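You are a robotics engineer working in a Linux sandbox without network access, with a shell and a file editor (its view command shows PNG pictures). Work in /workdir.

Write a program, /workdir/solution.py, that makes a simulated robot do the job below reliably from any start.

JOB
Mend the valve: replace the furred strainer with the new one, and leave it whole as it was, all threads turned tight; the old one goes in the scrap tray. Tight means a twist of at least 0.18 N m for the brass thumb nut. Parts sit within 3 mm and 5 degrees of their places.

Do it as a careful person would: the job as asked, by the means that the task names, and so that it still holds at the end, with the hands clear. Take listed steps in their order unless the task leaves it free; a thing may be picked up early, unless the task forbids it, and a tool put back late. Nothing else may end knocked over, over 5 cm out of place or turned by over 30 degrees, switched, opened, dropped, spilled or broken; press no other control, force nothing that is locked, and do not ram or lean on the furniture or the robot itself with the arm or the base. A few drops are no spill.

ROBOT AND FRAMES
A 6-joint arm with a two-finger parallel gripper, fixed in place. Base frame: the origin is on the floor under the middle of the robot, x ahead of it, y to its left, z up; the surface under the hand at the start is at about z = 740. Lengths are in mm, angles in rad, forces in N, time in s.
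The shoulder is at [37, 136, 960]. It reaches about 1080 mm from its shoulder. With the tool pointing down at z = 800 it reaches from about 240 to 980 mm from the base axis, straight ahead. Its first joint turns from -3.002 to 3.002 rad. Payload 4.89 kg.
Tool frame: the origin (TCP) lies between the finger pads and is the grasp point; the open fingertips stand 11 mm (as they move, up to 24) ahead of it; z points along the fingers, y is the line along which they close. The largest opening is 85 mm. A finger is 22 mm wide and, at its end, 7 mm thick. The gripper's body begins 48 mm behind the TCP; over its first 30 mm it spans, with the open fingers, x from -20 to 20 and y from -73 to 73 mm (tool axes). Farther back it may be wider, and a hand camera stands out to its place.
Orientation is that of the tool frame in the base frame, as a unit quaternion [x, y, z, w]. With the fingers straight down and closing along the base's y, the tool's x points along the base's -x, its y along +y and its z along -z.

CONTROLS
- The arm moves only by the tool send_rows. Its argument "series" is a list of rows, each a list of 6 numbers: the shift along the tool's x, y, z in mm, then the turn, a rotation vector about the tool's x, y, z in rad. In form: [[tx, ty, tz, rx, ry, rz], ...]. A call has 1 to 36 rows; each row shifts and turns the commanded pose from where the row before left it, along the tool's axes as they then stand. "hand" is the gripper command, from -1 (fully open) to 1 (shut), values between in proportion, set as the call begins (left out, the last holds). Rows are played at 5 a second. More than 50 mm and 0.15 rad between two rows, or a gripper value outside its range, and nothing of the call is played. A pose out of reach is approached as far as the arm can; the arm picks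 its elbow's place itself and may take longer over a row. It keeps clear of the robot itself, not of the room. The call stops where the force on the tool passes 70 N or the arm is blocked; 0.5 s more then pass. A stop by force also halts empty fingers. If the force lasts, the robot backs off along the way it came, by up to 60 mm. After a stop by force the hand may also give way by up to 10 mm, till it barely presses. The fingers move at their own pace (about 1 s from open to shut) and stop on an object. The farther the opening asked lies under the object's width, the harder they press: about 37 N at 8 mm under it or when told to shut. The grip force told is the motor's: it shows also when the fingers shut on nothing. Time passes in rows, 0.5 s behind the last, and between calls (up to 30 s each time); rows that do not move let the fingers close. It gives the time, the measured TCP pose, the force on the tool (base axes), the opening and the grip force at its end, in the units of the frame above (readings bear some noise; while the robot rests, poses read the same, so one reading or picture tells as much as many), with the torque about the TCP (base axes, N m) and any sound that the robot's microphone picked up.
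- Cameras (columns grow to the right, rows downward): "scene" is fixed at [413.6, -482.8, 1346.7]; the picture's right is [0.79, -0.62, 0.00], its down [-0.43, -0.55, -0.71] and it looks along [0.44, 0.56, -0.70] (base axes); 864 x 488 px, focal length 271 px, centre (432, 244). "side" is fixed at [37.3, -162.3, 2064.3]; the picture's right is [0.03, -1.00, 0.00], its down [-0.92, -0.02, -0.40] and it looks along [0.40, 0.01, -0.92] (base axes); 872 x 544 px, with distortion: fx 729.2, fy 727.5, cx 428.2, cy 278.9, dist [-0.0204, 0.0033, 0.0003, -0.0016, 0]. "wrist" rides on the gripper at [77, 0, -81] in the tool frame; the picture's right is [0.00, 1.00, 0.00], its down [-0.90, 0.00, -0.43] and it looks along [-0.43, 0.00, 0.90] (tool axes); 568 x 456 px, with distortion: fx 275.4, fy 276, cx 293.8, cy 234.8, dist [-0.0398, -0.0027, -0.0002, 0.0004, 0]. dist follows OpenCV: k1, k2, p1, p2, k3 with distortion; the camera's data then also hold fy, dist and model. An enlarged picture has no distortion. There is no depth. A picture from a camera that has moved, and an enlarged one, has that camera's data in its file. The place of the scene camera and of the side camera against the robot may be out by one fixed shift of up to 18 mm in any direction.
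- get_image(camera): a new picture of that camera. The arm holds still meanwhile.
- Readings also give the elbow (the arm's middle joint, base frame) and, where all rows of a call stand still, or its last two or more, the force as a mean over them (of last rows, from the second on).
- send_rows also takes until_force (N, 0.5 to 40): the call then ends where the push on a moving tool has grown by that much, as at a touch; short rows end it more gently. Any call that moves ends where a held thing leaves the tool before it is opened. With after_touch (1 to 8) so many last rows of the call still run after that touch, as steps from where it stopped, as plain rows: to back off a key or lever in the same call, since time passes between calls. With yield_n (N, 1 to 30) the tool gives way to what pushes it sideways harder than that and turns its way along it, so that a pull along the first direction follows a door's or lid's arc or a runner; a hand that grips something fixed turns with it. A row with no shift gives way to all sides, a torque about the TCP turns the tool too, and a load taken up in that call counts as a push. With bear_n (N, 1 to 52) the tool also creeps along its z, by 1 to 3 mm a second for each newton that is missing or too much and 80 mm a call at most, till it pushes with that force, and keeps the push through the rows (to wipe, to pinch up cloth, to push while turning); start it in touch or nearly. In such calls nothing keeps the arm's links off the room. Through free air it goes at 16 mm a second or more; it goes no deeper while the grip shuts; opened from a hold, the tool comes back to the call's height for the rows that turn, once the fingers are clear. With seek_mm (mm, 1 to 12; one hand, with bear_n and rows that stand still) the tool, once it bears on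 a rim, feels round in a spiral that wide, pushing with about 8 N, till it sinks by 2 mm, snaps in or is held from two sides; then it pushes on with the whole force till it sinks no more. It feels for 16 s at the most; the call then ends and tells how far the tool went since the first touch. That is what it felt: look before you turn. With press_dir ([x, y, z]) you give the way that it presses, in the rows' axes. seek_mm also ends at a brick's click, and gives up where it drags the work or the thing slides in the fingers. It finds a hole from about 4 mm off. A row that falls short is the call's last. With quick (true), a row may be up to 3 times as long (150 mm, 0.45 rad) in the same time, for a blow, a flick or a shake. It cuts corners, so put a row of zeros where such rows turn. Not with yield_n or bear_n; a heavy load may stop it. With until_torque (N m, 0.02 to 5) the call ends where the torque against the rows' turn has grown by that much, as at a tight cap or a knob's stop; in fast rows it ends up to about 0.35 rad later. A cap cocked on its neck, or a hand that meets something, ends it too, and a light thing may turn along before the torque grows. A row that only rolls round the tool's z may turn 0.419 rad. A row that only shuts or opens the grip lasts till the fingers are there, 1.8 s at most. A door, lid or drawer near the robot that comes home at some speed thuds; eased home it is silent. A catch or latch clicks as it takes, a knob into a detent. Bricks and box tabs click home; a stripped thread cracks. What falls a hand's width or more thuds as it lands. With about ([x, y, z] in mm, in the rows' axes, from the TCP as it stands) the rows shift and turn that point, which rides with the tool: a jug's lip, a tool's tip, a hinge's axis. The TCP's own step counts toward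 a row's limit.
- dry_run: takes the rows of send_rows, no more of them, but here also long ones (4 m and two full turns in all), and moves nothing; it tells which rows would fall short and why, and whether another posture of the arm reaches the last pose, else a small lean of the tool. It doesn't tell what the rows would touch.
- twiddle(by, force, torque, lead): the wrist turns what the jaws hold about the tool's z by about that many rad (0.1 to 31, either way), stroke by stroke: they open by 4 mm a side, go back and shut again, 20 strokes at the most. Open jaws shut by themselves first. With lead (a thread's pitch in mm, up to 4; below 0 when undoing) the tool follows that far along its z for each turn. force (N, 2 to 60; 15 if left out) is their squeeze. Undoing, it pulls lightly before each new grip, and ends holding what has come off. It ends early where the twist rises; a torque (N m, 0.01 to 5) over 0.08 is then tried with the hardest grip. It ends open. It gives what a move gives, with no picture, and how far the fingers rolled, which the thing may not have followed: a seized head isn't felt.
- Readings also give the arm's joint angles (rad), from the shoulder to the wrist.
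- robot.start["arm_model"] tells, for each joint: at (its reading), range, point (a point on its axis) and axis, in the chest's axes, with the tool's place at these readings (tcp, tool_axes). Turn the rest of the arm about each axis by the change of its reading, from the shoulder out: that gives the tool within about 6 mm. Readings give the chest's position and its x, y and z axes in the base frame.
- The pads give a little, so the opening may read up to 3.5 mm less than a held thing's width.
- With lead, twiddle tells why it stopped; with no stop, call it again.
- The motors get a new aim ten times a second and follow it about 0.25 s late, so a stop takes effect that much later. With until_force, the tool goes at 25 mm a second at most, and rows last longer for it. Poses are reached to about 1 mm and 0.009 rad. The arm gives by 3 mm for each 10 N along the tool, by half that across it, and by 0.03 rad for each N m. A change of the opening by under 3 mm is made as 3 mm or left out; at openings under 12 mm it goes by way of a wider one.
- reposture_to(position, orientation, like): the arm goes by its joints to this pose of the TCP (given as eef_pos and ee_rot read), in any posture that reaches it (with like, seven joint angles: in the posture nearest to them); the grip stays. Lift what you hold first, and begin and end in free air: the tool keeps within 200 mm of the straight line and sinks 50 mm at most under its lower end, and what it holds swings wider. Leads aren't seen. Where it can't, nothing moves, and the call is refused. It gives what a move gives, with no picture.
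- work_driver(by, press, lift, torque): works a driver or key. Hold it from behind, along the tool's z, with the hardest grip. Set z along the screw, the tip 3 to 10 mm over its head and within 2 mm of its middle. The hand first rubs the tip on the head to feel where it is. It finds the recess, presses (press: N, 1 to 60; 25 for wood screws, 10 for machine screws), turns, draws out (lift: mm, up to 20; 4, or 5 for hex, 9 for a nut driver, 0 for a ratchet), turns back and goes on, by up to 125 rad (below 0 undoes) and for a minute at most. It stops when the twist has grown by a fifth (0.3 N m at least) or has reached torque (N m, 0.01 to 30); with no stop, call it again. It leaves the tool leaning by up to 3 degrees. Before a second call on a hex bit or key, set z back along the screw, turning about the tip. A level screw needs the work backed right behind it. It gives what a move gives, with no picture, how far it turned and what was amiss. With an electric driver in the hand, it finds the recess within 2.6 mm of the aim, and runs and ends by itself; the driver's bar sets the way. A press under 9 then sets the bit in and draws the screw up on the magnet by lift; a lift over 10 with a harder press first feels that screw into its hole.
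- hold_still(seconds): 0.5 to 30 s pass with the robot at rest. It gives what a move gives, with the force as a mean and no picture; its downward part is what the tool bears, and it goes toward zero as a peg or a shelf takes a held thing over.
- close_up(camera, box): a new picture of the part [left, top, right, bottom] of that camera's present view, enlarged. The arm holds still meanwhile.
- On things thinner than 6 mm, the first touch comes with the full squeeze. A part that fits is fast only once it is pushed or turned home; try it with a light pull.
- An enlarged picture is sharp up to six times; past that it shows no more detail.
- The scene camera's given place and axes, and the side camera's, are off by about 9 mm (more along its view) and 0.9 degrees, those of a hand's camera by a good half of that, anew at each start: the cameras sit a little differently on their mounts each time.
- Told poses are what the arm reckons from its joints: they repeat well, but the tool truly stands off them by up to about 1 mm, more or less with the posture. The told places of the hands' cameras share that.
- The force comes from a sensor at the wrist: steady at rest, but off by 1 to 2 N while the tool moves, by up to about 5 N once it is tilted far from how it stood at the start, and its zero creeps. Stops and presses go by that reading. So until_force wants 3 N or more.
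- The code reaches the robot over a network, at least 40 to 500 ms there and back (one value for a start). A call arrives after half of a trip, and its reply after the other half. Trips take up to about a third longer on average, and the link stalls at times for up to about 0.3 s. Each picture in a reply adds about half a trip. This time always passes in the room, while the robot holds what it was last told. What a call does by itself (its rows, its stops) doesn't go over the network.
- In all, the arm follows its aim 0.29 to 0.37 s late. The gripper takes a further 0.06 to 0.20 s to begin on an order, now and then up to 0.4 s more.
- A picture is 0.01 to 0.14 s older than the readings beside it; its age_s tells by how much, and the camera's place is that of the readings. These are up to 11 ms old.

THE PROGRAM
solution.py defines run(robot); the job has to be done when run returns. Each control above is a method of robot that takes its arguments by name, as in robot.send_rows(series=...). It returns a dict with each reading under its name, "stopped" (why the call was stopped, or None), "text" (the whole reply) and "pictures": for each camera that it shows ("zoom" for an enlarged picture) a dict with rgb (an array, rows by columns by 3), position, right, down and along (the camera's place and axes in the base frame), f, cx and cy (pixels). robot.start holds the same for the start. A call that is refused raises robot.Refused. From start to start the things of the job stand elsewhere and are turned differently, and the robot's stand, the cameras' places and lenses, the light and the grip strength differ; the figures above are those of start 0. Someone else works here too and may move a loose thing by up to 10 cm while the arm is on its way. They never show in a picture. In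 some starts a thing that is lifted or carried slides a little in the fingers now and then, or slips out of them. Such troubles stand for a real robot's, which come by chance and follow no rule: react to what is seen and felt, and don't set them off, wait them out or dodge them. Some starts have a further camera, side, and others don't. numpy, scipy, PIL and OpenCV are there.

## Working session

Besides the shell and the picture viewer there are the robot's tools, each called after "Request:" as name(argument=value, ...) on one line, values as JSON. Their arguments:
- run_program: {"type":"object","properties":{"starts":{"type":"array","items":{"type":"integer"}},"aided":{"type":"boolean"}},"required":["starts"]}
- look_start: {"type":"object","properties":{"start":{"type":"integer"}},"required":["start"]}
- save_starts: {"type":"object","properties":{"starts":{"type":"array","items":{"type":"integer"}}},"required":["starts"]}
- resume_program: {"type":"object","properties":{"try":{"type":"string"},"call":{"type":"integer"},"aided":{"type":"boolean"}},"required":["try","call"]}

Start 0 reads:
clock: 0.0
eef_pos: [485.4, 206.7, 1157.2]
ee_rot: [0.0, 1.0, 0.0, -0.001]
ft_force: [0.0, 0.0, 0.0]
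wrist_torque: [0.0, 0.0, 0.0]
opening: 85.3
finger_force: 0.2
joint angles: [0.166, -0.089, 0.0, 1.618, 1.529, 1.571, 0.166]
elbow: [22.0, 1.1, 1382.9]
chest position: [-0.1, 0.1, 960.0]
chest axes: [[1.0, 0.0, 0.0], [0.0, 1.0, 0.0], [0.0, 0.0, 1.0]]
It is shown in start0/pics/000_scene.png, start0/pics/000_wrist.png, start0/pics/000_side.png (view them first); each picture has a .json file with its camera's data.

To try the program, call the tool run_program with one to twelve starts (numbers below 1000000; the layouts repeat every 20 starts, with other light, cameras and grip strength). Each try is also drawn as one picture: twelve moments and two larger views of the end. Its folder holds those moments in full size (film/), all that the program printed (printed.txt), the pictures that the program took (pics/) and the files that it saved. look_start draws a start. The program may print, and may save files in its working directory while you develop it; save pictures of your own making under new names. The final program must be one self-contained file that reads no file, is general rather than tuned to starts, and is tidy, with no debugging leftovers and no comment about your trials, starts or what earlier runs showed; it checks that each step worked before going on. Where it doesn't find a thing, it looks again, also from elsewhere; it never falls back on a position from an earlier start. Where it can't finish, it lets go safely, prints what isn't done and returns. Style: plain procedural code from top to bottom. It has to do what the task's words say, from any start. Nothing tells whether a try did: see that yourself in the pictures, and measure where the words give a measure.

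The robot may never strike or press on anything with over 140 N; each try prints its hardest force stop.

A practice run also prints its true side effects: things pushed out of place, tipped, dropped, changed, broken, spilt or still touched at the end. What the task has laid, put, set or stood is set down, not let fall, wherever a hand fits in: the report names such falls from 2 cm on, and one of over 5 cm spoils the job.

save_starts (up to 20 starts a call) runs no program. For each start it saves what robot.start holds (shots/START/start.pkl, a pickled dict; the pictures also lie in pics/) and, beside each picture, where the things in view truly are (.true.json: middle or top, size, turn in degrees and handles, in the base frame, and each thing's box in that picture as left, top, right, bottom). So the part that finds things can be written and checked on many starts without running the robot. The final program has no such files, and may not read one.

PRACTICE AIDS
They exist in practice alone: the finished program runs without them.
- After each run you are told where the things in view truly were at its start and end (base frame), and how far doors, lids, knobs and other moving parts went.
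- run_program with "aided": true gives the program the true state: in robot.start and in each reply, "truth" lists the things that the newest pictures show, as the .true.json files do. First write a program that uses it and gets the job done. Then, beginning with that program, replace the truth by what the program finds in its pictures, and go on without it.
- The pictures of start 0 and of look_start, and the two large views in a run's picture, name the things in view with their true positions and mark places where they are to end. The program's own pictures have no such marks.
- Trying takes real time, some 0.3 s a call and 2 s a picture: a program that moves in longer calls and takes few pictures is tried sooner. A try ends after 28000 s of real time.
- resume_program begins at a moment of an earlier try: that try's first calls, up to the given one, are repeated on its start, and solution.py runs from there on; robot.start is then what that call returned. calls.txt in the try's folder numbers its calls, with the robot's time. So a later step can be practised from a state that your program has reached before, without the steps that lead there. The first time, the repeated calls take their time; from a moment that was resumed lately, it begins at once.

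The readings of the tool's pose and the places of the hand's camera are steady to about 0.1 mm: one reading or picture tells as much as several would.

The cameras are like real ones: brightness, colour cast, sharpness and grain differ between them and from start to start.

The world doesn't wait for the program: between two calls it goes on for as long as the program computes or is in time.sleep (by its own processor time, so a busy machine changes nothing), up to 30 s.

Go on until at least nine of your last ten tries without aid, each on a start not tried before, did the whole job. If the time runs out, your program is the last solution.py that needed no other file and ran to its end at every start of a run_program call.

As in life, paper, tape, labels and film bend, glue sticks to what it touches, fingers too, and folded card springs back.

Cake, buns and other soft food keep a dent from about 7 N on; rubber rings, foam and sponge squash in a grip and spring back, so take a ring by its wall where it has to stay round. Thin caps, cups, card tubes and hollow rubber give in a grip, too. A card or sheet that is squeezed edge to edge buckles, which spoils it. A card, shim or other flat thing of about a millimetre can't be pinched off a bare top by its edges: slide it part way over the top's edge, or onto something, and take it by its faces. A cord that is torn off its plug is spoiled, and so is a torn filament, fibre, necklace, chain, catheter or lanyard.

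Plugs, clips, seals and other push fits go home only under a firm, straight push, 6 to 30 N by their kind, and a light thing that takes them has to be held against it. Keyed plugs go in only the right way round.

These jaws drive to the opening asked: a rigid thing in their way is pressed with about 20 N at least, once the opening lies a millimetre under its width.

```bash
cd /workdir; ls -laR . | head -50; cat start0/pics/*.json; nproc; free -g; python3 -c "import cv2, scipy, numpy; print(cv2.__version__, scipy.__version__, numpy.__version__)"; pip list 2>/dev/null
```

```text
.:
total 16
drwxr-xr-x  4 agent agent 4096 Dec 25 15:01 .
drwxr-xr-x 22 root  root  4096 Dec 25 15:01 ..
drwxr-xr-x  2 agent agent 4096 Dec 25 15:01 pics
drwxr-xr-x  3 agent agent 4096 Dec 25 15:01 start0

./pics:
total 8
drwxr-xr-x 2 agent agent 4096 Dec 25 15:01 .
drwxr-xr-x 4 agent agent 4096 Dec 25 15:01 ..

./start0:
total 12
drwxr-xr-x 3 agent agent 4096 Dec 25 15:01 .
drwxr-xr-x 4 agent agent 4096 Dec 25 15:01 ..
drwxr-xr-x 2 agent agent 4096 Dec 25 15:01 pics

./start0/pics:
total 1484
drwxr-xr-x 2 agent agent   4096 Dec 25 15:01 .
drwxr-xr-x 3 agent agent   4096 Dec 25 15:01 ..
-rw-r--r-- 1 agent agent    195 Jan  1  1970 000_scene.json
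-rw-r--r-- 1 agent agent 601176 Jan  1  1970 000_scene.png
-rw-r--r-- 1 agent agent    272 Jan  1  1970 000_side.json
-rw-r--r-- 1 agent agent 559718 Jan  1  1970 000_side.png
-rw-r--r-- 1 agent agent    275 Jan  1  1970 000_wrist.json
-rw-r--r-- 1 agent agent 335781 Jan  1  1970 000_wrist.png
{"position": [413.6, -482.8, 1346.7], "right": [0.786, -0.6182, 0.0], "down": [-0.433, -0.5506, -0.7136], "along": [0.4411, 0.5609, -0.7005], "f": 270.6, "cx": 432.0, "cy": 244.0, "age_s": 0.046}{"position": [37.3, -162.3, 2064.3], "right": [0.0268, -0.9996, 0.0], "down": [-0.9162, -0.0246, -0.4], "along": [0.3998, 0.0107, -0.9165], "f": 729.2, "cx": 428.2, "cy": 278.9, "fy": 727.5, "dist": [-0.0204, 0.0033, 0.0003, -0.0016, 0], "model": "radial", "age_s": 0.048}{"position": [408.6, 206.3, 1238.4], "right": [0.0001, 1.0, -0.0001], "down": [0.9034, -0.0002, 0.4289], "along": [0.4289, -0.0002, -0.9034], "f": 275.4, "cx": 293.8, "cy": 234.8, "fy": 276.0, "dist": [-0.0398, -0.0027, -0.0002, 0.0004, 0], "model": "radial", "age_s": 0.041}2
               total        used        free      shared  buff/cache   available
Mem:               3           0           3           0           0           3
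Swap:              0           0           0
4.12.0 1.16.1 2.3.5
```

View /workdir/start0/pics/000_scene.png

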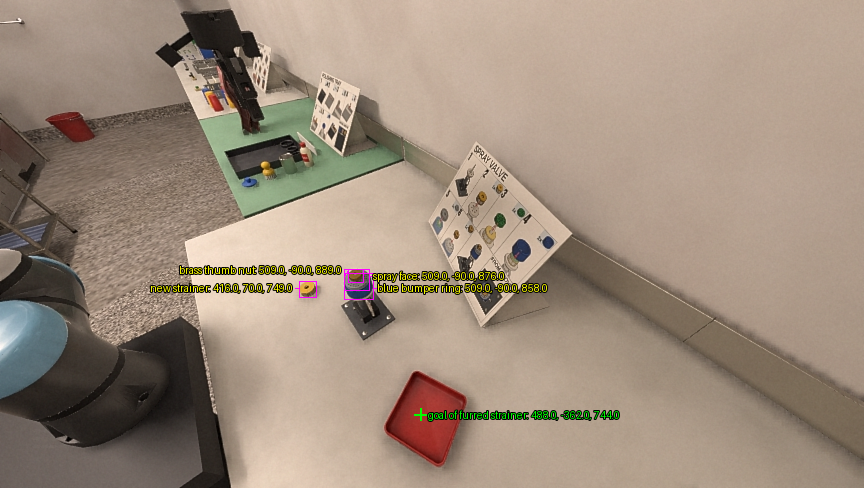

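View /workdir/start0/pics/000_wrist.png

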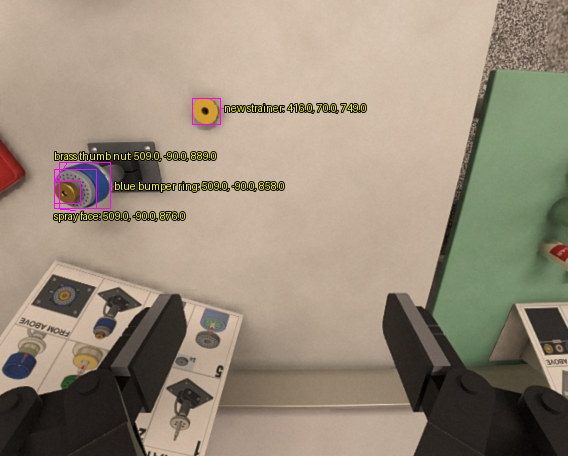

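View /workdir/start0/pics/000_side.png

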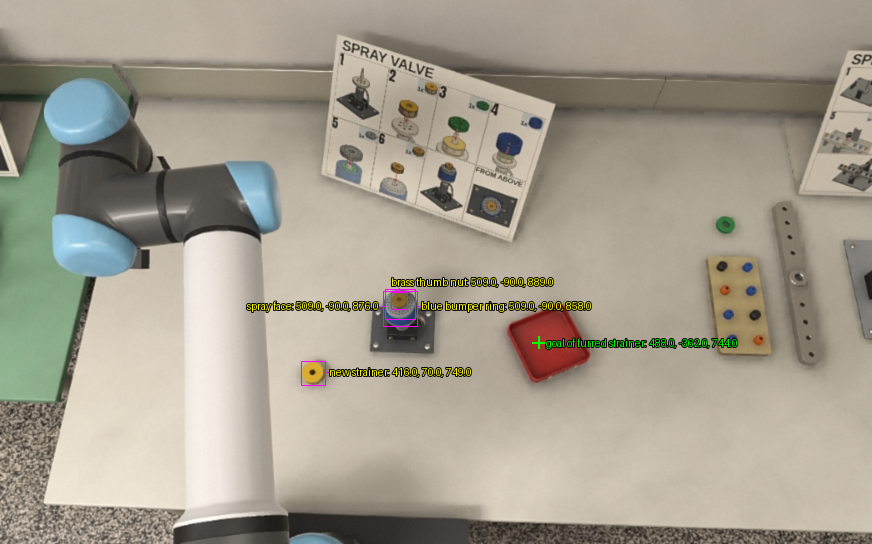

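Request:
save_starts(starts=[0,1,2,3,4,5,6,7,8,9,10,11,12,13,14,15,16,17,18,19])

```text
shots/0: start.pkl, pics/000_scene.true.json, pics/000_wrist.true.json, pics/000_side.true.json
shots/1: start.pkl, pics/000_scene.true.json, pics/000_wrist.true.json, pics/000_side.true.json
shots/2: start.pkl, pics/000_scene.true.json, pics/000_wrist.true.json, pics/000_side.true.json
shots/3: start.pkl, pics/000_scene.true.json, pics/000_wrist.true.json, pics/000_side.true.json
shots/4: start.pkl, pics/000_scene.true.json, pics/000_wrist.true.json, pics/000_side.true.json
shots/5: start.pkl, pics/000_scene.true.json, pics/000_wrist.true.json, pics/000_side.true.json
shots/6: start.pkl, pics/000_scene.true.json, pics/000_wrist.true.json, pics/000_side.true.json
shots/7: start.pkl, pics/000_scene.true.json, pics/000_wrist.true.json, pics/000_side.true.json
shots/8: start.pkl, pics/000_scene.true.json, pics/000_wrist.true.json, pics/000_side.true.json
shots/9: start.pkl, pics/000_scene.true.json, pics/000_wrist.true.json, pics/000_side.true.json
shots/10: start.pkl, pics/000_scene.true.json, pics/000_wrist.true.json, pics/000_side.true.json
shots/11: start.pkl, pics/000_scene.true.json, pics/000_wrist.true.json, pics/000_side.true.json
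shots/12: start.pkl, pics/000_scene.true.json, pics/000_wrist.true.json, pics/000_side.true.json
shots/13: start.pkl, pics/000_scene.true.json, pics/000_wrist.true.json, pics/000_side.true.json
shots/14: start.pkl, pics/000_scene.true.json, pics/000_wrist.true.json, pics/000_side.true.json
shots/15: start.pkl, pics/000_scene.true.json, pics/000_wrist.true.json, pics/000_side.true.json
shots/16: start.pkl, pics/000_scene.true.json, pics/000_wrist.true.json, pics/000_side.true.json
shots/17: start.pkl, pics/000_scene.true.json, pics/000_wrist.true.json, pics/000_side.true.json
shots/18: start.pkl, pics/000_scene.true.json, pics/000_wrist.true.json, pics/000_side.true.json
shots/19: start.pkl, pics/000_scene.true.json, pics/000_wrist.true.json, pics/000_side.true.json
```

```bash
cd /workdir; ls shots/0 shots/0/pics; cat shots/0/pics/000_side.true.json; echo; python3 -c "
import pickle
d=pickle.load(open('shots/0/start.pkl','rb'))
for k,v in d.items():
    if k=='pictures':
        for c,p in v.items(): print(c,{a:(b if a!='rgb' else b.shape) for a,b in p.items()})
    else: print(k,repr(v))
"
```

```text
shots/0:
pics
start.pkl

shots/0/pics:
000_scene.json
000_scene.png
000_scene.true.json
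000_side.json
000_side.png
000_side.true.json
000_wrist.json
000_wrist.png
000_wrist.true.json
{"time_s": 0.0, "things": [{"name": "new strainer", "centre": [416.0, 70.0, 749.0], "size": [40.0, 40.0, 18.0], "yaw": 71.0, "tilt": 0, "foot_top_z": [740.0, 758.0], "box": [301, 361, 325, 385]}, {"name": "blue bumper ring", "centre": [509.0, -90.0, 858.0], "size": [59.0, 59.0, 27.0], "yaw": -90.0, "tilt": 0, "foot_top_z": [844.0, 871.0], "box": [383, 291, 417, 326]}, {"name": "spray face", "centre": [509.0, -90.0, 876.0], "size": [52.0, 52.0, 10.0], "yaw": -90.0, "tilt": 0, "foot_top_z": [871.0, 881.0], "box": [385, 289, 415, 319]}, {"name": "brass thumb nut", "centre": [509.0, -90.0, 889.0], "size": [27.0, 27.0, 15.0], "yaw": -90.0, "tilt": 0, "foot_top_z": [881.0, 896.0], "box": [391, 292, 407, 309]}, {"name": "scrap tray", "top": [488.0, -362.0, 744.0], "size": [114.0, 114.0], "yaw": -65.0}]}
stopped None
text 'clock: 0.0\neef_pos: [485.4, 206.7, 1157.2]\nee_rot: [0.0, 1.0, 0.0, -0.001]\nft_force: [0.0, 0.0, 0.0]\nwrist_torque: [0.0, 0.0, 0.0]\nopening: 85.3\nfinger_force: 0.2\njoint angles: [0.166, -0.089, 0.0, 1.618, 1.529, 1.571, 0.166]\nelbow: [22.0, 1.1, 1382.9]\nchest position: [-0.1, 0.1, 960.0]\nchest axes: [[1.0, 0.0, 0.0], [0.0, 1.0, 0.0], [0.0, 0.0, 1.0]]'
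clock 0.0
eef_pos [485.4, 206.7, 1157.2]
ee_rot [0.0, 1.0, 0.0, -0.001]
ft_force [0.0, 0.0, 0.0]
wrist_torque [0.0, 0.0, 0.0]
opening 85.3
finger_force 0.2
joint angles [0.166, -0.089, 0.0, 1.618, 1.529, 1.571, 0.166]
elbow [22.0, 1.1, 1382.9]
chest position [-0.1, 0.1, 960.0]
chest axes [[1.0, 0.0, 0.0], [0.0, 1.0, 0.0], [0.0, 0.0, 1.0]]
scene {'position': array([ 413.6, -482.8, 1346.7]), 'right': array([ 0.786 , -0.6182,  0.    ]), 'down': array([-0.433 , -0.5506, -0.7136]), 'along': array([ 0.4411,  0.5609, -0.7005]), 'f': 270.6, 'cx': 432.0, 'cy': 244.0, 'age_s': 0.046, 'rgb': (488, 864, 3)}
wrist {'position': array([ 408.6,  206.3, 1238.4]), 'right': array([ 1.e-04,  1.e+00, -1.e-04]), 'down': array([ 9.034e-01, -2.000e-04,  4.289e-01]), 'along': array([ 4.289e-01, -2.000e-04, -9.034e-01]), 'f': 275.4, 'cx': 293.8, 'cy': 234.8, 'fy': 276.0, 'dist': array([-0.0398, -0.0027, -0.0002,  0.0004,  0.    ]), 'model': 'radial', 'age_s': 0.041, 'rgb': (456, 568, 3)}
side {'position': array([  37.3, -162.3, 2064.3]), 'right': array([ 0.0268, -0.9996,  0.    ]), 'down': array([-0.9162, -0.0246, -0.4   ]), 'along': array([ 0.3998,  0.0107, -0.9165]), 'f': 729.2, 'cx': 428.2, 'cy': 278.9, 'fy': 727.5, 'dist': array([-0.0204,  0.0033,  0.0003, -0.0016,  0.    ]), 'model': 'radial', 'age_s': 0.048, 'rgb': (544, 872, 3)}
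arm_model {'at': [0.16511, -0.08884, 0.0, 1.61879, 1.52856, 1.57097, 0.16528], 'range': [[-2.96706, 2.96706], [-1.65806, 1.95477], [0.0, 0.0], [0.03491, 2.86234], [-1.15192, 4.76475], [-2.96706, 2.96706], [-3.05433, 3.05433]], 'point': [[60.0, 0.0, 0.0], [37.3, 136.1, 0.0], [37.3, 136.1, 0.0], [21.6, 0.7, 423.3], [408.0, 65.1, 439.4], [387.1, 190.4, 439.4], [485.6, 206.8, 339.2]], 'axis': [[0.0, 0.0, 1.0], [-0.1644, 0.9864, 0.0], [0.0, 0.0, 0.0], [-0.1644, 0.9864, 0.0], [0.1644, -0.9864, 0.0], [-0.9864, -0.1644, 0.0014], [-0.0013, -0.0004, -1.0]], 'slides': [False, False, False, False, False, False, False], 'tcp': [485.4, 206.7, 197.2], 'tool_axes': [[-1.0, 0.0, 0.0013], [0.0, 1.0, -0.0004], [-0.0013, -0.0004, -1.0]]}
```

```bash
cd /workdir; python3 -c "
import pickle, json,glob
for i in range(20):
    d=pickle.load(open(f'shots/{i}/start.pkl','rb'))
    print(i,d['eef_pos'],d['ee_rot'],list(d['pictures']), d.get('chest position'), [ (c,p['rgb'].shape,p['position'],p['f']) for c,p in d['pictures'].items()])
    seen={}
    for f in glob.glob(f'shots/{i}/pics/*.true.json'):
        t=json.load(open(f))
        t=t if isinstance(t,list) else t.get('things',t)
        for o in t: seen[o['name']]=o
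    for n,o in seen.items(): print('   ',{k:v for k,v in o.items() if k!='box'})
"
```

```text
0 [485.4, 206.7, 1157.2] [0.0, 1.0, 0.0, -0.001] ['scene', 'wrist', 'side'] [-0.1, 0.1, 960.0] [('scene', (488, 864, 3), array([ 413.6, -482.8, 1346.7]), 270.6), ('wrist', (456, 568, 3), array([ 408.6,  206.3, 1238.4]), 275.4), ('side', (544, 872, 3), array([  37.3, -162.3, 2064.3]), 729.2)]
    {'name': 'new strainer', 'centre': [416.0, 70.0, 749.0], 'size': [40.0, 40.0, 18.0], 'yaw': 71.0, 'tilt': 0, 'foot_top_z': [740.0, 758.0]}
    {'name': 'blue bumper ring', 'centre': [509.0, -90.0, 858.0], 'size': [59.0, 59.0, 27.0], 'yaw': -90.0, 'tilt': 0, 'foot_top_z': [844.0, 871.0]}
    {'name': 'spray face', 'centre': [509.0, -90.0, 876.0], 'size': [52.0, 52.0, 10.0], 'yaw': -90.0, 'tilt': 0, 'foot_top_z': [871.0, 881.0]}
    {'name': 'brass thumb nut', 'centre': [509.0, -90.0, 889.0], 'size': [27.0, 27.0, 15.0], 'yaw': -90.0, 'tilt': 0, 'foot_top_z': [881.0, 896.0]}
    {'name': 'scrap tray', 'top': [488.0, -362.0, 744.0], 'size': [114.0, 114.0], 'yaw': -65.0}
1 [404.7, 267.1, 1113.0] [0.0, 1.0, 0.0, 0.001] ['scene', 'wrist', 'side'] [-0.1, -0.1, 960.1] [('scene', (488, 864, 3), array([ 211.1, -627.8, 1508.8]), 333.1), ('wrist', (456, 568, 3), array([ 328.2,  267.1, 1194.1]), 275.4), ('side', (544, 872, 3), array([ 435. , -172.5, 1781. ]), 729.2)]
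    {'name': 'new strainer', 'centre': [456.0, 163.0, 749.0], 'size': [40.0, 40.0, 18.0], 'yaw': -52.0, 'tilt': 0, 'foot_top_z': [740.0, 758.0]}
    {'name': 'blue bumper ring', 'centre': [559.0, 110.0, 858.0], 'size': [59.0, 59.0, 27.0], 'yaw': -90.0, 'tilt': 0, 'foot_top_z': [844.0, 871.0]}
    {'name': 'spray face', 'centre': [559.0, 110.0, 876.0], 'size': [52.0, 52.0, 10.0], 'yaw': -90.0, 'tilt': 0, 'foot_top_z': [871.0, 881.0]}
    {'name': 'brass thumb nut', 'centre': [559.0, 110.0, 889.0], 'size': [27.0, 27.0, 15.0], 'yaw': -90.0, 'tilt': 0, 'foot_top_z': [881.0, 896.0]}
    {'name': 'scrap tray', 'top': [694.0, -103.0, 744.0], 'size': [114.0, 114.0], 'yaw': -125.0}
2 [448.6, -398.8, 1168.5] [-0.001, 1.0, 0.0, 0.0] ['scene', 'wrist', 'side'] [0.0, 0.1, 960.0] [('scene', (488, 864, 3), array([ 418.7,  479.4, 1355. ]), 337.6), ('wrist', (456, 568, 3), array([ 371.2, -399.1, 1249.8]), 275.4), ('side', (544, 872, 3), array([ 438.5,  126. , 1828. ]), 729.2)]
    {'name': 'new strainer', 'centre': [854.0, 79.0, 749.0], 'size': [40.0, 40.0, 18.0], 'yaw': -37.0, 'tilt': 0, 'foot_top_z': [740.0, 758.0]}
    {'name': 'blue bumper ring', 'centre': [709.0, 60.0, 858.0], 'size': [59.0, 59.0, 27.0], 'yaw': -90.0, 'tilt': 0, 'foot_top_z': [844.0, 871.0]}
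    {'name': 'spray face', 'centre': [709.0, 60.0, 876.0], 'size': [52.0, 52.0, 10.0], 'yaw': -90.0, 'tilt': 0, 'foot_top_z': [871.0, 881.0]}
    {'name': 'brass thumb nut', 'centre': [709.0, 60.0, 889.0], 'size': [27.0, 27.0, 15.0], 'yaw': -90.0, 'tilt': 0, 'foot_top_z': [881.0, 896.0]}
    {'name': 'scrap tray', 'top': [617.0, -201.0, 744.0], 'size': [114.0, 114.0], 'yaw': -74.0}
3 [260.9, -392.9, 1156.6] [0.0, 1.0, 0.0, 0.0] ['scene', 'wrist', 'side'] [-0.0, -0.0, 959.9] [('scene', (488, 864, 3), array([  69.2, -642.5, 1345.4]), 336.2), ('wrist', (456, 568, 3), array([ 184.3, -393. , 1237.7]), 275.4), ('side', (544, 872, 3), array([ 558.9, -295.7, 1717.8]), 729.2)]
    {'name': 'new strainer', 'centre': [537.0, -734.0, 749.0], 'size': [40.0, 40.0, 18.0], 'yaw': 3.0, 'tilt': 0, 'foot_top_z': [740.0, 758.0]}
    {'name': 'blue bumper ring', 'centre': [560.0, -659.0, 858.0], 'size': [59.0, 59.0, 27.0], 'yaw': -180.0, 'tilt': 0, 'foot_top_z': [844.0, 871.0]}
    {'name': 'spray face', 'centre': [560.0, -659.0, 876.0], 'size': [52.0, 52.0, 10.0], 'yaw': -180.0, 'tilt': 0, 'foot_top_z': [871.0, 881.0]}
    {'name': 'brass thumb nut', 'centre': [560.0, -659.0, 889.0], 'size': [27.0, 27.0, 15.0], 'yaw': -180.0, 'tilt': 0, 'foot_top_z': [881.0, 896.0]}
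    {'name': 'scrap tray', 'top': [258.0, -696.0, 744.0], 'size': [114.0, 114.0], 'yaw': 162.0}
4 [380.6, -247.0, 1113.9] [-0.001, 1.0, 0.0, 0.0] ['scene', 'wrist', 'side'] [0.0, -0.1, 960.0] [('scene', (488, 864, 3), array([  76.8, -487.6, 1359.7]), 319.7), ('wrist', (456, 568, 3), array([ 304.1, -247.5, 1195.1]), 275.4), ('side', (544, 872, 3), array([ 324.8, -184.2, 1674.1]), 729.2)]
    {'name': 'new strainer', 'centre': [688.0, 110.0, 749.0], 'size': [40.0, 40.0, 18.0], 'yaw': -171.0, 'tilt': 0, 'foot_top_z': [740.0, 758.0]}
    {'name': 'blue bumper ring', 'centre': [659.0, -40.0, 858.0], 'size': [59.0, 59.0, 27.0], 'yaw': -90.0, 'tilt': 0, 'foot_top_z': [844.0, 871.0]}
    {'name': 'spray face', 'centre': [659.0, -40.0, 876.0], 'size': [52.0, 52.0, 10.0], 'yaw': -90.0, 'tilt': 0, 'foot_top_z': [871.0, 881.0]}
    {'name': 'brass thumb nut', 'centre': [659.0, -40.0, 889.0], 'size': [27.0, 27.0, 15.0], 'yaw': -90.0, 'tilt': 0, 'foot_top_z': [881.0, 896.0]}
    {'name': 'scrap tray', 'top': [685.0, -222.0, 744.0], 'size': [114.0, 114.0], 'yaw': -111.0}
5 [379.4, -208.6, 1103.4] [-0.001, 1.0, 0.0, 0.001] ['scene', 'wrist', 'side'] [-0.1, 0.1, 959.9] [('scene', (488, 864, 3), array([ 386.4, -638.4, 1503.1]), 311.2), ('wrist', (456, 568, 3), array([ 302.1, -208.2, 1184.8]), 275.4), ('side', (544, 872, 3), array([ 409.4,  113.7, 1795.7]), 612.6)]
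    {'name': 'new strainer', 'centre': [568.0, 179.0, 749.0], 'size': [40.0, 40.0, 18.0], 'yaw': 135.0, 'tilt': 0, 'foot_top_z': [740.0, 758.0]}
    {'name': 'blue bumper ring', 'centre': [659.0, 10.0, 858.0], 'size': [59.0, 59.0, 27.0], 'yaw': -90.0, 'tilt': 0, 'foot_top_z': [844.0, 871.0]}
    {'name': 'spray face', 'centre': [659.0, 10.0, 876.0], 'size': [52.0, 52.0, 10.0], 'yaw': -90.0, 'tilt': 0, 'foot_top_z': [871.0, 881.0]}
    {'name': 'brass thumb nut', 'centre': [659.0, 10.0, 889.0], 'size': [27.0, 27.0, 15.0], 'yaw': -90.0, 'tilt': 0, 'foot_top_z': [881.0, 896.0]}
    {'name': 'scrap tray', 'top': [667.0, -193.0, 744.0], 'size': [114.0, 114.0], 'yaw': -61.0}
6 [520.8, -206.0, 1149.4] [0.0, 1.0, 0.0, 0.0] ['scene', 'wrist', 'side'] [0.0, 0.1, 959.9] [('scene', (488, 864, 3), array([ 229.8, -480.1, 1346.9]), 330.5), ('wrist', (456, 568, 3), array([ 443.3, -205.9, 1230.8]), 275.4), ('side', (544, 872, 3), array([ 312.7,  152.7, 1741.5]), 729.2)]
    {'name': 'new strainer', 'centre': [627.0, -135.0, 749.0], 'size': [40.0, 40.0, 18.0], 'yaw': 71.0, 'tilt': 0, 'foot_top_z': [740.0, 758.0]}
    {'name': 'blue bumper ring', 'centre': [509.0, 10.0, 858.0], 'size': [59.0, 59.0, 27.0], 'yaw': -90.0, 'tilt': 0, 'foot_top_z': [844.0, 871.0]}
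    {'name': 'spray face', 'centre': [509.0, 10.0, 876.0], 'size': [52.0, 52.0, 10.0], 'yaw': -90.0, 'tilt': 0, 'foot_top_z': [871.0, 881.0]}
    {'name': 'brass thumb nut', 'centre': [509.0, 10.0, 889.0], 'size': [27.0, 27.0, 15.0], 'yaw': -90.0, 'tilt': 0, 'foot_top_z': [881.0, 896.0]}
    {'name': 'scrap tray', 'centre': [476.0, -264.0, 752.0], 'size': [120.0, 120.0, 25.0], 'yaw': -103.0, 'tilt': 0, 'foot_top_z': [740.0, 765.0]}
7 [530.2, 75.0, 1115.4] [0.0, 1.0, 0.0, 0.0] ['scene', 'wrist', 'side'] [0.0, 0.1, 959.9] [('scene', (488, 864, 3), array([ 408.5,  477. , 1349.6]), 389.2), ('wrist', (456, 568, 3), array([ 453.7,   74.7, 1196.6]), 275.4), ('side', (544, 872, 3), array([ 694.5, -120.9, 1712.9]), 573.9)]
    {'name': 'new strainer', 'centre': [524.0, 68.0, 749.0], 'size': [40.0, 40.0, 18.0], 'yaw': -110.0, 'tilt': 0, 'foot_top_z': [740.0, 758.0]}
    {'name': 'blue bumper ring', 'centre': [509.0, -40.0, 858.0], 'size': [59.0, 59.0, 27.0], 'yaw': -90.0, 'tilt': 0, 'foot_top_z': [844.0, 871.0]}
    {'name': 'spray face', 'centre': [509.0, -40.0, 876.0], 'size': [52.0, 52.0, 10.0], 'yaw': -90.0, 'tilt': 0, 'foot_top_z': [871.0, 881.0]}
    {'name': 'brass thumb nut', 'centre': [509.0, -40.0, 889.0], 'size': [27.0, 27.0, 15.0], 'yaw': -90.0, 'tilt': 0, 'foot_top_z': [881.0, 896.0]}
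    {'name': 'scrap tray', 'top': [505.0, -242.0, 744.0], 'size': [114.0, 114.0], 'yaw': -105.0}
    {'name': 'leaflet', 'centre': [832.0, 0.0, 873.0], 'size': [420.0, 193.0, 265.0], 'yaw': -79.0, 'tilt': 0, 'foot_top_z': [740.0, 1005.0]}
8 [331.2, 294.9, 1120.2] [0.0, 1.0, 0.0, 0.0] ['scene', 'wrist', 'side'] [-0.0, -0.1, 960.0] [('scene', (488, 864, 3), array([ 244.9,  648.9, 1510.3]), 281.7), ('wrist', (456, 568, 3), array([ 254.6,  294.9, 1201.2]), 275.4), ('side', (544, 872, 3), array([ 363.4,  203.6, 1779.1]), 729.2)]
    {'name': 'new strainer', 'centre': [692.0, 236.0, 749.0], 'size': [40.0, 40.0, 18.0], 'yaw': 90.0, 'tilt': 0, 'foot_top_z': [740.0, 758.0]}
    {'name': 'blue bumper ring', 'centre': [659.0, 110.0, 858.0], 'size': [59.0, 59.0, 27.0], 'yaw': -90.0, 'tilt': 0, 'foot_top_z': [844.0, 871.0]}
    {'name': 'spray face', 'centre': [659.0, 110.0, 876.0], 'size': [52.0, 52.0, 10.0], 'yaw': -90.0, 'tilt': 0, 'foot_top_z': [871.0, 881.0]}
    {'name': 'brass thumb nut', 'centre': [659.0, 110.0, 889.0], 'size': [27.0, 27.0, 15.0], 'yaw': -90.0, 'tilt': 0, 'foot_top_z': [881.0, 896.0]}
    {'name': 'scrap tray', 'top': [789.0, -116.0, 744.0], 'size': [114.0, 114.0], 'yaw': -90.0}
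9 [454.5, -264.5, 1132.1] [-0.001, 1.0, 0.0, 0.0] ['scene', 'wrist', 'side'] [0.1, -0.0, 959.9] [('scene', (488, 864, 3), array([ 240.3,  635.3, 1510.4]), 395.4), ('wrist', (456, 568, 3), array([ 377.3, -264.9, 1213.1]), 275.4), ('side', (544, 872, 3), array([ 441.2, -109.3, 1734.6]), 729.2)]
    {'name': 'new strainer', 'centre': [720.0, 183.0, 749.0], 'size': [40.0, 40.0, 18.0], 'yaw': 12.0, 'tilt': 0, 'foot_top_z': [740.0, 758.0]}
    {'name': 'blue bumper ring', 'centre': [709.0, 60.0, 858.0], 'size': [59.0, 59.0, 27.0], 'yaw': -90.0, 'tilt': 0, 'foot_top_z': [844.0, 871.0]}
    {'name': 'spray face', 'centre': [709.0, 60.0, 876.0], 'size': [52.0, 52.0, 10.0], 'yaw': -90.0, 'tilt': 0, 'foot_top_z': [871.0, 881.0]}
    {'name': 'brass thumb nut', 'centre': [709.0, 60.0, 889.0], 'size': [27.0, 27.0, 15.0], 'yaw': -90.0, 'tilt': 0, 'foot_top_z': [881.0, 896.0]}
    {'name': 'scrap tray', 'top': [741.0, -207.0, 744.0], 'size': [114.0, 114.0], 'yaw': -79.0}
10 [473.2, -300.5, 1172.2] [0.0, 1.0, 0.0, 0.0] ['scene', 'wrist', 'side'] [0.1, -0.1, 960.0] [('scene', (488, 864, 3), array([  74.1,  644.2, 1509.9]), 287.0), ('wrist', (456, 568, 3), array([ 396.7, -300.4, 1253.4]), 275.4), ('side', (544, 872, 3), array([ 692.9,    7.6, 1743.1]), 536.1)]
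    {'name': 'new strainer', 'centre': [699.0, -24.0, 749.0], 'size': [40.0, 40.0, 18.0], 'yaw': 47.0, 'tilt': 0, 'foot_top_z': [740.0, 758.0]}
    {'name': 'blue bumper ring', 'centre': [559.0, 10.0, 858.0], 'size': [59.0, 59.0, 27.0], 'yaw': -90.0, 'tilt': 0, 'foot_top_z': [844.0, 871.0]}
    {'name': 'spray face', 'centre': [559.0, 10.0, 876.0], 'size': [52.0, 52.0, 10.0], 'yaw': -90.0, 'tilt': 0, 'foot_top_z': [871.0, 881.0]}
    {'name': 'brass thumb nut', 'centre': [559.0, 10.0, 889.0], 'size': [27.0, 27.0, 15.0], 'yaw': -90.0, 'tilt': 0, 'foot_top_z': [881.0, 896.0]}
    {'name': 'scrap tray', 'top': [639.0, -162.0, 744.0], 'size': [114.0, 114.0], 'yaw': -80.0}
11 [365.4, 346.0, 1110.6] [0.0, 1.0, 0.0, 0.0] ['scene', 'wrist', 'side'] [-0.1, 0.0, 960.1] [('scene', (488, 864, 3), array([ 243.3, -639.1, 1511.3]), 271.0), ('wrist', (456, 568, 3), array([ 288.9,  346.4, 1191.8]), 275.4), ('side', (544, 872, 3), array([ 588.3,  164.7, 1757.4]), 648.4)]
    {'name': 'new strainer', 'centre': [555.0, 261.0, 749.0], 'size': [40.0, 40.0, 18.0], 'yaw': 134.0, 'tilt': 0, 'foot_top_z': [740.0, 758.0]}
    {'name': 'blue bumper ring', 'centre': [609.0, 60.0, 858.0], 'size': [59.0, 59.0, 27.0], 'yaw': -90.0, 'tilt': 0, 'foot_top_z': [844.0, 871.0]}
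    {'name': 'spray face', 'centre': [609.0, 60.0, 876.0], 'size': [52.0, 52.0, 10.0], 'yaw': -90.0, 'tilt': 0, 'foot_top_z': [871.0, 881.0]}
    {'name': 'brass thumb nut', 'centre': [609.0, 60.0, 889.0], 'size': [27.0, 27.0, 15.0], 'yaw': -90.0, 'tilt': 0, 'foot_top_z': [881.0, 896.0]}
    {'name': 'scrap tray', 'top': [668.0, -115.0, 744.0], 'size': [114.0, 114.0], 'yaw': -97.0}
12 [398.5, 394.0, 1177.0] [0.0, 1.0, 0.0, 0.0] ['scene', 'wrist', 'side'] [-0.0, 0.1, 960.1] [('scene', (488, 864, 3), array([  71.3,  493.9, 1506.8]), 341.8), ('wrist', (456, 568, 3), array([ 321.1,  394.2, 1258.2]), 275.4), ('side', (544, 872, 3), array([ 169.2,  -55. , 2073. ]), 729.2)]
    {'name': 'new strainer', 'centre': [699.0, 250.0, 749.0], 'size': [40.0, 40.0, 18.0], 'yaw': -18.0, 'tilt': 0, 'foot_top_z': [740.0, 758.0]}
    {'name': 'blue bumper ring', 'centre': [609.0, 60.0, 858.0], 'size': [59.0, 59.0, 27.0], 'yaw': -90.0, 'tilt': 0, 'foot_top_z': [844.0, 871.0]}
    {'name': 'spray face', 'centre': [609.0, 60.0, 876.0], 'size': [52.0, 52.0, 10.0], 'yaw': -90.0, 'tilt': 0, 'foot_top_z': [871.0, 881.0]}
    {'name': 'brass thumb nut', 'centre': [609.0, 60.0, 889.0], 'size': [27.0, 27.0, 15.0], 'yaw': -90.0, 'tilt': 0, 'foot_top_z': [881.0, 896.0]}
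    {'name': 'scrap tray', 'top': [499.0, -135.0, 744.0], 'size': [114.0, 114.0], 'yaw': -120.0}
13 [568.0, 89.5, 1130.0] [0.0, 1.0, 0.001, 0.0] ['scene', 'wrist', 'side'] [-0.0, -0.0, 960.0] [('scene', (488, 864, 3), array([ 412.7,  492.8, 1501.2]), 396.6), ('wrist', (456, 568, 3), array([ 491.4,   89. , 1211.5]), 275.4), ('side', (544, 872, 3), array([ 406. , -260.5, 1727.4]), 704.5)]
    {'name': 'new strainer', 'centre': [510.0, -155.0, 749.0], 'size': [40.0, 40.0, 18.0], 'yaw': -54.0, 'tilt': 0, 'foot_top_z': [740.0, 758.0]}
    {'name': 'blue bumper ring', 'centre': [559.0, -40.0, 858.0], 'size': [59.0, 59.0, 27.0], 'yaw': -90.0, 'tilt': 0, 'foot_top_z': [844.0, 871.0]}
    {'name': 'spray face', 'centre': [559.0, -40.0, 876.0], 'size': [52.0, 52.0, 10.0], 'yaw': -90.0, 'tilt': 0, 'foot_top_z': [871.0, 881.0]}
    {'name': 'brass thumb nut', 'centre': [559.0, -40.0, 889.0], 'size': [27.0, 27.0, 15.0], 'yaw': -90.0, 'tilt': 0, 'foot_top_z': [881.0, 896.0]}
    {'name': 'scrap tray', 'top': [579.0, -269.0, 744.0], 'size': [114.0, 114.0], 'yaw': -95.0}
    {'name': 'leaflet', 'centre': [793.0, -31.0, 873.0], 'size': [420.0, 193.0, 265.0], 'yaw': -88.0, 'tilt': 0, 'foot_top_z': [740.0, 1005.0]}
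14 [509.5, 163.3, 1160.0] [-0.001, 1.0, 0.001, 0.001] ['scene', 'wrist', 'side'] [0.1, -0.0, 960.1] [('scene', (488, 864, 3), array([ 421.4,  487.9, 1349.8]), 354.1), ('wrist', (456, 568, 3), array([ 433.9,  162.8, 1239.1]), 275.4), ('side', (544, 872, 3), array([ 416.8,   27.5, 1723.1]), 729.2)]
    {'name': 'new strainer', 'centre': [697.0, 123.0, 749.0], 'size': [40.0, 40.0, 18.0], 'yaw': -34.0, 'tilt': 0, 'foot_top_z': [740.0, 758.0]}
    {'name': 'blue bumper ring', 'centre': [659.0, 10.0, 858.0], 'size': [59.0, 59.0, 27.0], 'yaw': -90.0, 'tilt': 0, 'foot_top_z': [844.0, 871.0]}
    {'name': 'spray face', 'centre': [659.0, 10.0, 876.0], 'size': [52.0, 52.0, 10.0], 'yaw': -90.0, 'tilt': 0, 'foot_top_z': [871.0, 881.0]}
    {'name': 'brass thumb nut', 'centre': [659.0, 10.0, 889.0], 'size': [27.0, 27.0, 15.0], 'yaw': -90.0, 'tilt': 0, 'foot_top_z': [881.0, 896.0]}
    {'name': 'scrap tray', 'top': [733.0, -159.0, 744.0], 'size': [114.0, 114.0], 'yaw': -68.0}
15 [436.3, 300.6, 1134.3] [0.001, 1.0, 0.0, -0.001] ['scene', 'wrist', 'side'] [-0.1, -0.1, 959.9] [('scene', (488, 864, 3), array([ 406.1, -630.7, 1505. ]), 293.3), ('wrist', (456, 568, 3), array([ 358.9,  300.6, 1215.7]), 275.4), ('side', (544, 872, 3), array([ 625.1,    5.6, 1773.2]), 714.3)]
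    {'name': 'new strainer', 'centre': [394.0, 36.0, 749.0], 'size': [40.0, 40.0, 18.0], 'yaw': 45.0, 'tilt': 0, 'foot_top_z': [740.0, 758.0]}
    {'name': 'blue bumper ring', 'centre': [509.0, 60.0, 858.0], 'size': [59.0, 59.0, 27.0], 'yaw': -90.0, 'tilt': 0, 'foot_top_z': [844.0, 871.0]}
    {'name': 'spray face', 'centre': [509.0, 60.0, 876.0], 'size': [52.0, 52.0, 10.0], 'yaw': -90.0, 'tilt': 0, 'foot_top_z': [871.0, 881.0]}
    {'name': 'brass thumb nut', 'centre': [509.0, 60.0, 889.0], 'size': [27.0, 27.0, 15.0], 'yaw': -90.0, 'tilt': 0, 'foot_top_z': [881.0, 896.0]}
    {'name': 'scrap tray', 'top': [522.0, -124.0, 744.0], 'size': [114.0, 114.0], 'yaw': -92.0}
16 [512.6, -255.1, 1182.9] [0.0, 1.0, 0.0, 0.0] ['scene', 'wrist', 'side'] [0.1, 0.1, 960.0] [('scene', (488, 864, 3), array([ 245.3,  497.5, 1510.8]), 261.7), ('wrist', (456, 568, 3), array([ 436.1, -255.1, 1264.3]), 275.4), ('side', (544, 872, 3), array([ 409.8,   39.1, 1740.3]), 673.9)]
    {'name': 'new strainer', 'centre': [559.0, 55.0, 749.0], 'size': [40.0, 40.0, 18.0], 'yaw': -116.0, 'tilt': 0, 'foot_top_z': [740.0, 758.0]}
    {'name': 'blue bumper ring', 'centre': [659.0, 10.0, 858.0], 'size': [59.0, 59.0, 27.0], 'yaw': -90.0, 'tilt': 0, 'foot_top_z': [844.0, 871.0]}
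    {'name': 'spray face', 'centre': [659.0, 10.0, 876.0], 'size': [52.0, 52.0, 10.0], 'yaw': -90.0, 'tilt': 0, 'foot_top_z': [871.0, 881.0]}
    {'name': 'brass thumb nut', 'centre': [659.0, 10.0, 889.0], 'size': [27.0, 27.0, 15.0], 'yaw': -90.0, 'tilt': 0, 'foot_top_z': [881.0, 896.0]}
    {'name': 'scrap tray', 'top': [625.0, -224.0, 744.0], 'size': [114.0, 114.0], 'yaw': -92.0}
17 [415.9, -170.9, 1109.7] [0.0, 1.0, -0.001, 0.001] ['scene', 'wrist', 'side'] [0.1, 0.1, 960.0] [('scene', (488, 864, 3), array([ 403.1, -635.2, 1501.4]), 366.4), ('wrist', (456, 568, 3), array([ 339.4, -170.7, 1191. ]), 275.4), ('side', (544, 872, 3), array([ 396. , -174.3, 1748.9]), 537.6)]
    {'name': 'new strainer', 'centre': [630.0, 137.0, 749.0], 'size': [40.0, 40.0, 18.0], 'yaw': -46.0, 'tilt': 0, 'foot_top_z': [740.0, 758.0]}
    {'name': 'blue bumper ring', 'centre': [659.0, 10.0, 858.0], 'size': [59.0, 59.0, 27.0], 'yaw': -90.0, 'tilt': 0, 'foot_top_z': [844.0, 871.0]}
    {'name': 'spray face', 'centre': [659.0, 10.0, 876.0], 'size': [52.0, 52.0, 10.0], 'yaw': -90.0, 'tilt': 0, 'foot_top_z': [871.0, 881.0]}
    {'name': 'brass thumb nut', 'centre': [659.0, 10.0, 889.0], 'size': [27.0, 27.0, 15.0], 'yaw': -90.0, 'tilt': 0, 'foot_top_z': [881.0, 896.0]}
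    {'name': 'scrap tray', 'centre': [542.0, -230.0, 752.0], 'size': [120.0, 120.0, 25.0], 'yaw': -121.0, 'tilt': 0, 'foot_top_z': [740.0, 765.0]}
18 [578.8, -148.3, 1104.5] [0.002, 1.0, 0.001, 0.0] ['scene', 'wrist', 'side'] [0.0, 0.1, 960.0] [('scene', (488, 864, 3), array([ 410.8,  477.2, 1350.6]), 338.7), ('wrist', (456, 568, 3), array([ 501.7, -148.6, 1185.8]), 275.4), ('side', (544, 872, 3), array([ 312.6,  170.6, 1743.4]), 683.8)]
    {'name': 'new strainer', 'centre': [507.0, 188.0, 749.0], 'size': [40.0, 40.0, 18.0], 'yaw': 65.0, 'tilt': 0, 'foot_top_z': [740.0, 758.0]}
    {'name': 'blue bumper ring', 'centre': [609.0, 60.0, 858.0], 'size': [59.0, 59.0, 27.0], 'yaw': -90.0, 'tilt': 0, 'foot_top_z': [844.0, 871.0]}
    {'name': 'spray face', 'centre': [609.0, 60.0, 876.0], 'size': [52.0, 52.0, 10.0], 'yaw': -90.0, 'tilt': 0, 'foot_top_z': [871.0, 881.0]}
    {'name': 'brass thumb nut', 'centre': [609.0, 60.0, 889.0], 'size': [27.0, 27.0, 15.0], 'yaw': -90.0, 'tilt': 0, 'foot_top_z': [881.0, 896.0]}
    {'name': 'scrap tray', 'centre': [559.0, -128.0, 752.0], 'size': [120.0, 120.0, 25.0], 'yaw': -80.0, 'tilt': 0, 'foot_top_z': [740.0, 765.0]}
19 [403.0, 438.1, 1131.6] [0.0, 1.0, 0.001, -0.001] ['scene', 'wrist', 'side'] [-0.2, 0.0, 960.1] [('scene', (488, 864, 3), array([  58.6, -478.8, 1507.7]), 316.4), ('wrist', (456, 568, 3), array([ 325.9,  438.4, 1212.8]), 275.4), ('side', (544, 872, 3), array([ 388.3,   30. , 1815.9]), 729.2)]
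    {'name': 'new strainer', 'centre': [585.0, 194.0, 749.0], 'size': [40.0, 40.0, 18.0], 'yaw': -164.0, 'tilt': 0, 'foot_top_z': [740.0, 758.0]}
    {'name': 'blue bumper ring', 'centre': [559.0, 60.0, 858.0], 'size': [59.0, 59.0, 27.0], 'yaw': -90.0, 'tilt': 0, 'foot_top_z': [844.0, 871.0]}
    {'name': 'spray face', 'centre': [559.0, 60.0, 876.0], 'size': [52.0, 52.0, 10.0], 'yaw': -90.0, 'tilt': 0, 'foot_top_z': [871.0, 881.0]}
    {'name': 'brass thumb nut', 'centre': [559.0, 60.0, 889.0], 'size': [27.0, 27.0, 15.0], 'yaw': -90.0, 'tilt': 0, 'foot_top_z': [881.0, 896.0]}
    {'name': 'scrap tray', 'top': [461.0, -188.0, 744.0], 'size': [114.0, 114.0], 'yaw': -64.0}
```

```bash
cd /workdir; mkdir -p v; python3 -c "
from PIL import Image
for cam,cols,sc in (('side',3,0.75),('scene',3,0.75),('wrist',4,0.85)):
  for part in range(2):
    ims=[Image.open(f'shots/{i}/pics/000_{cam}.png').convert('RGB') for i in range(part*10,part*10+10)]
    w,h=ims[0].size; w=int(w*sc);h=int(h*sc)
    rows=(len(ims)+cols-1)//cols
    M=Image.new('RGB',(w*cols,h*rows))
    for k,im in enumerate(ims): M.paste(im.resize((w,h),Image.LANCZOS),((k%cols)*w,(k//cols)*h))
    M.save(f'v/m_{cam}{part}.jpg',quality=90)
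"
```

```text
(no output)
```

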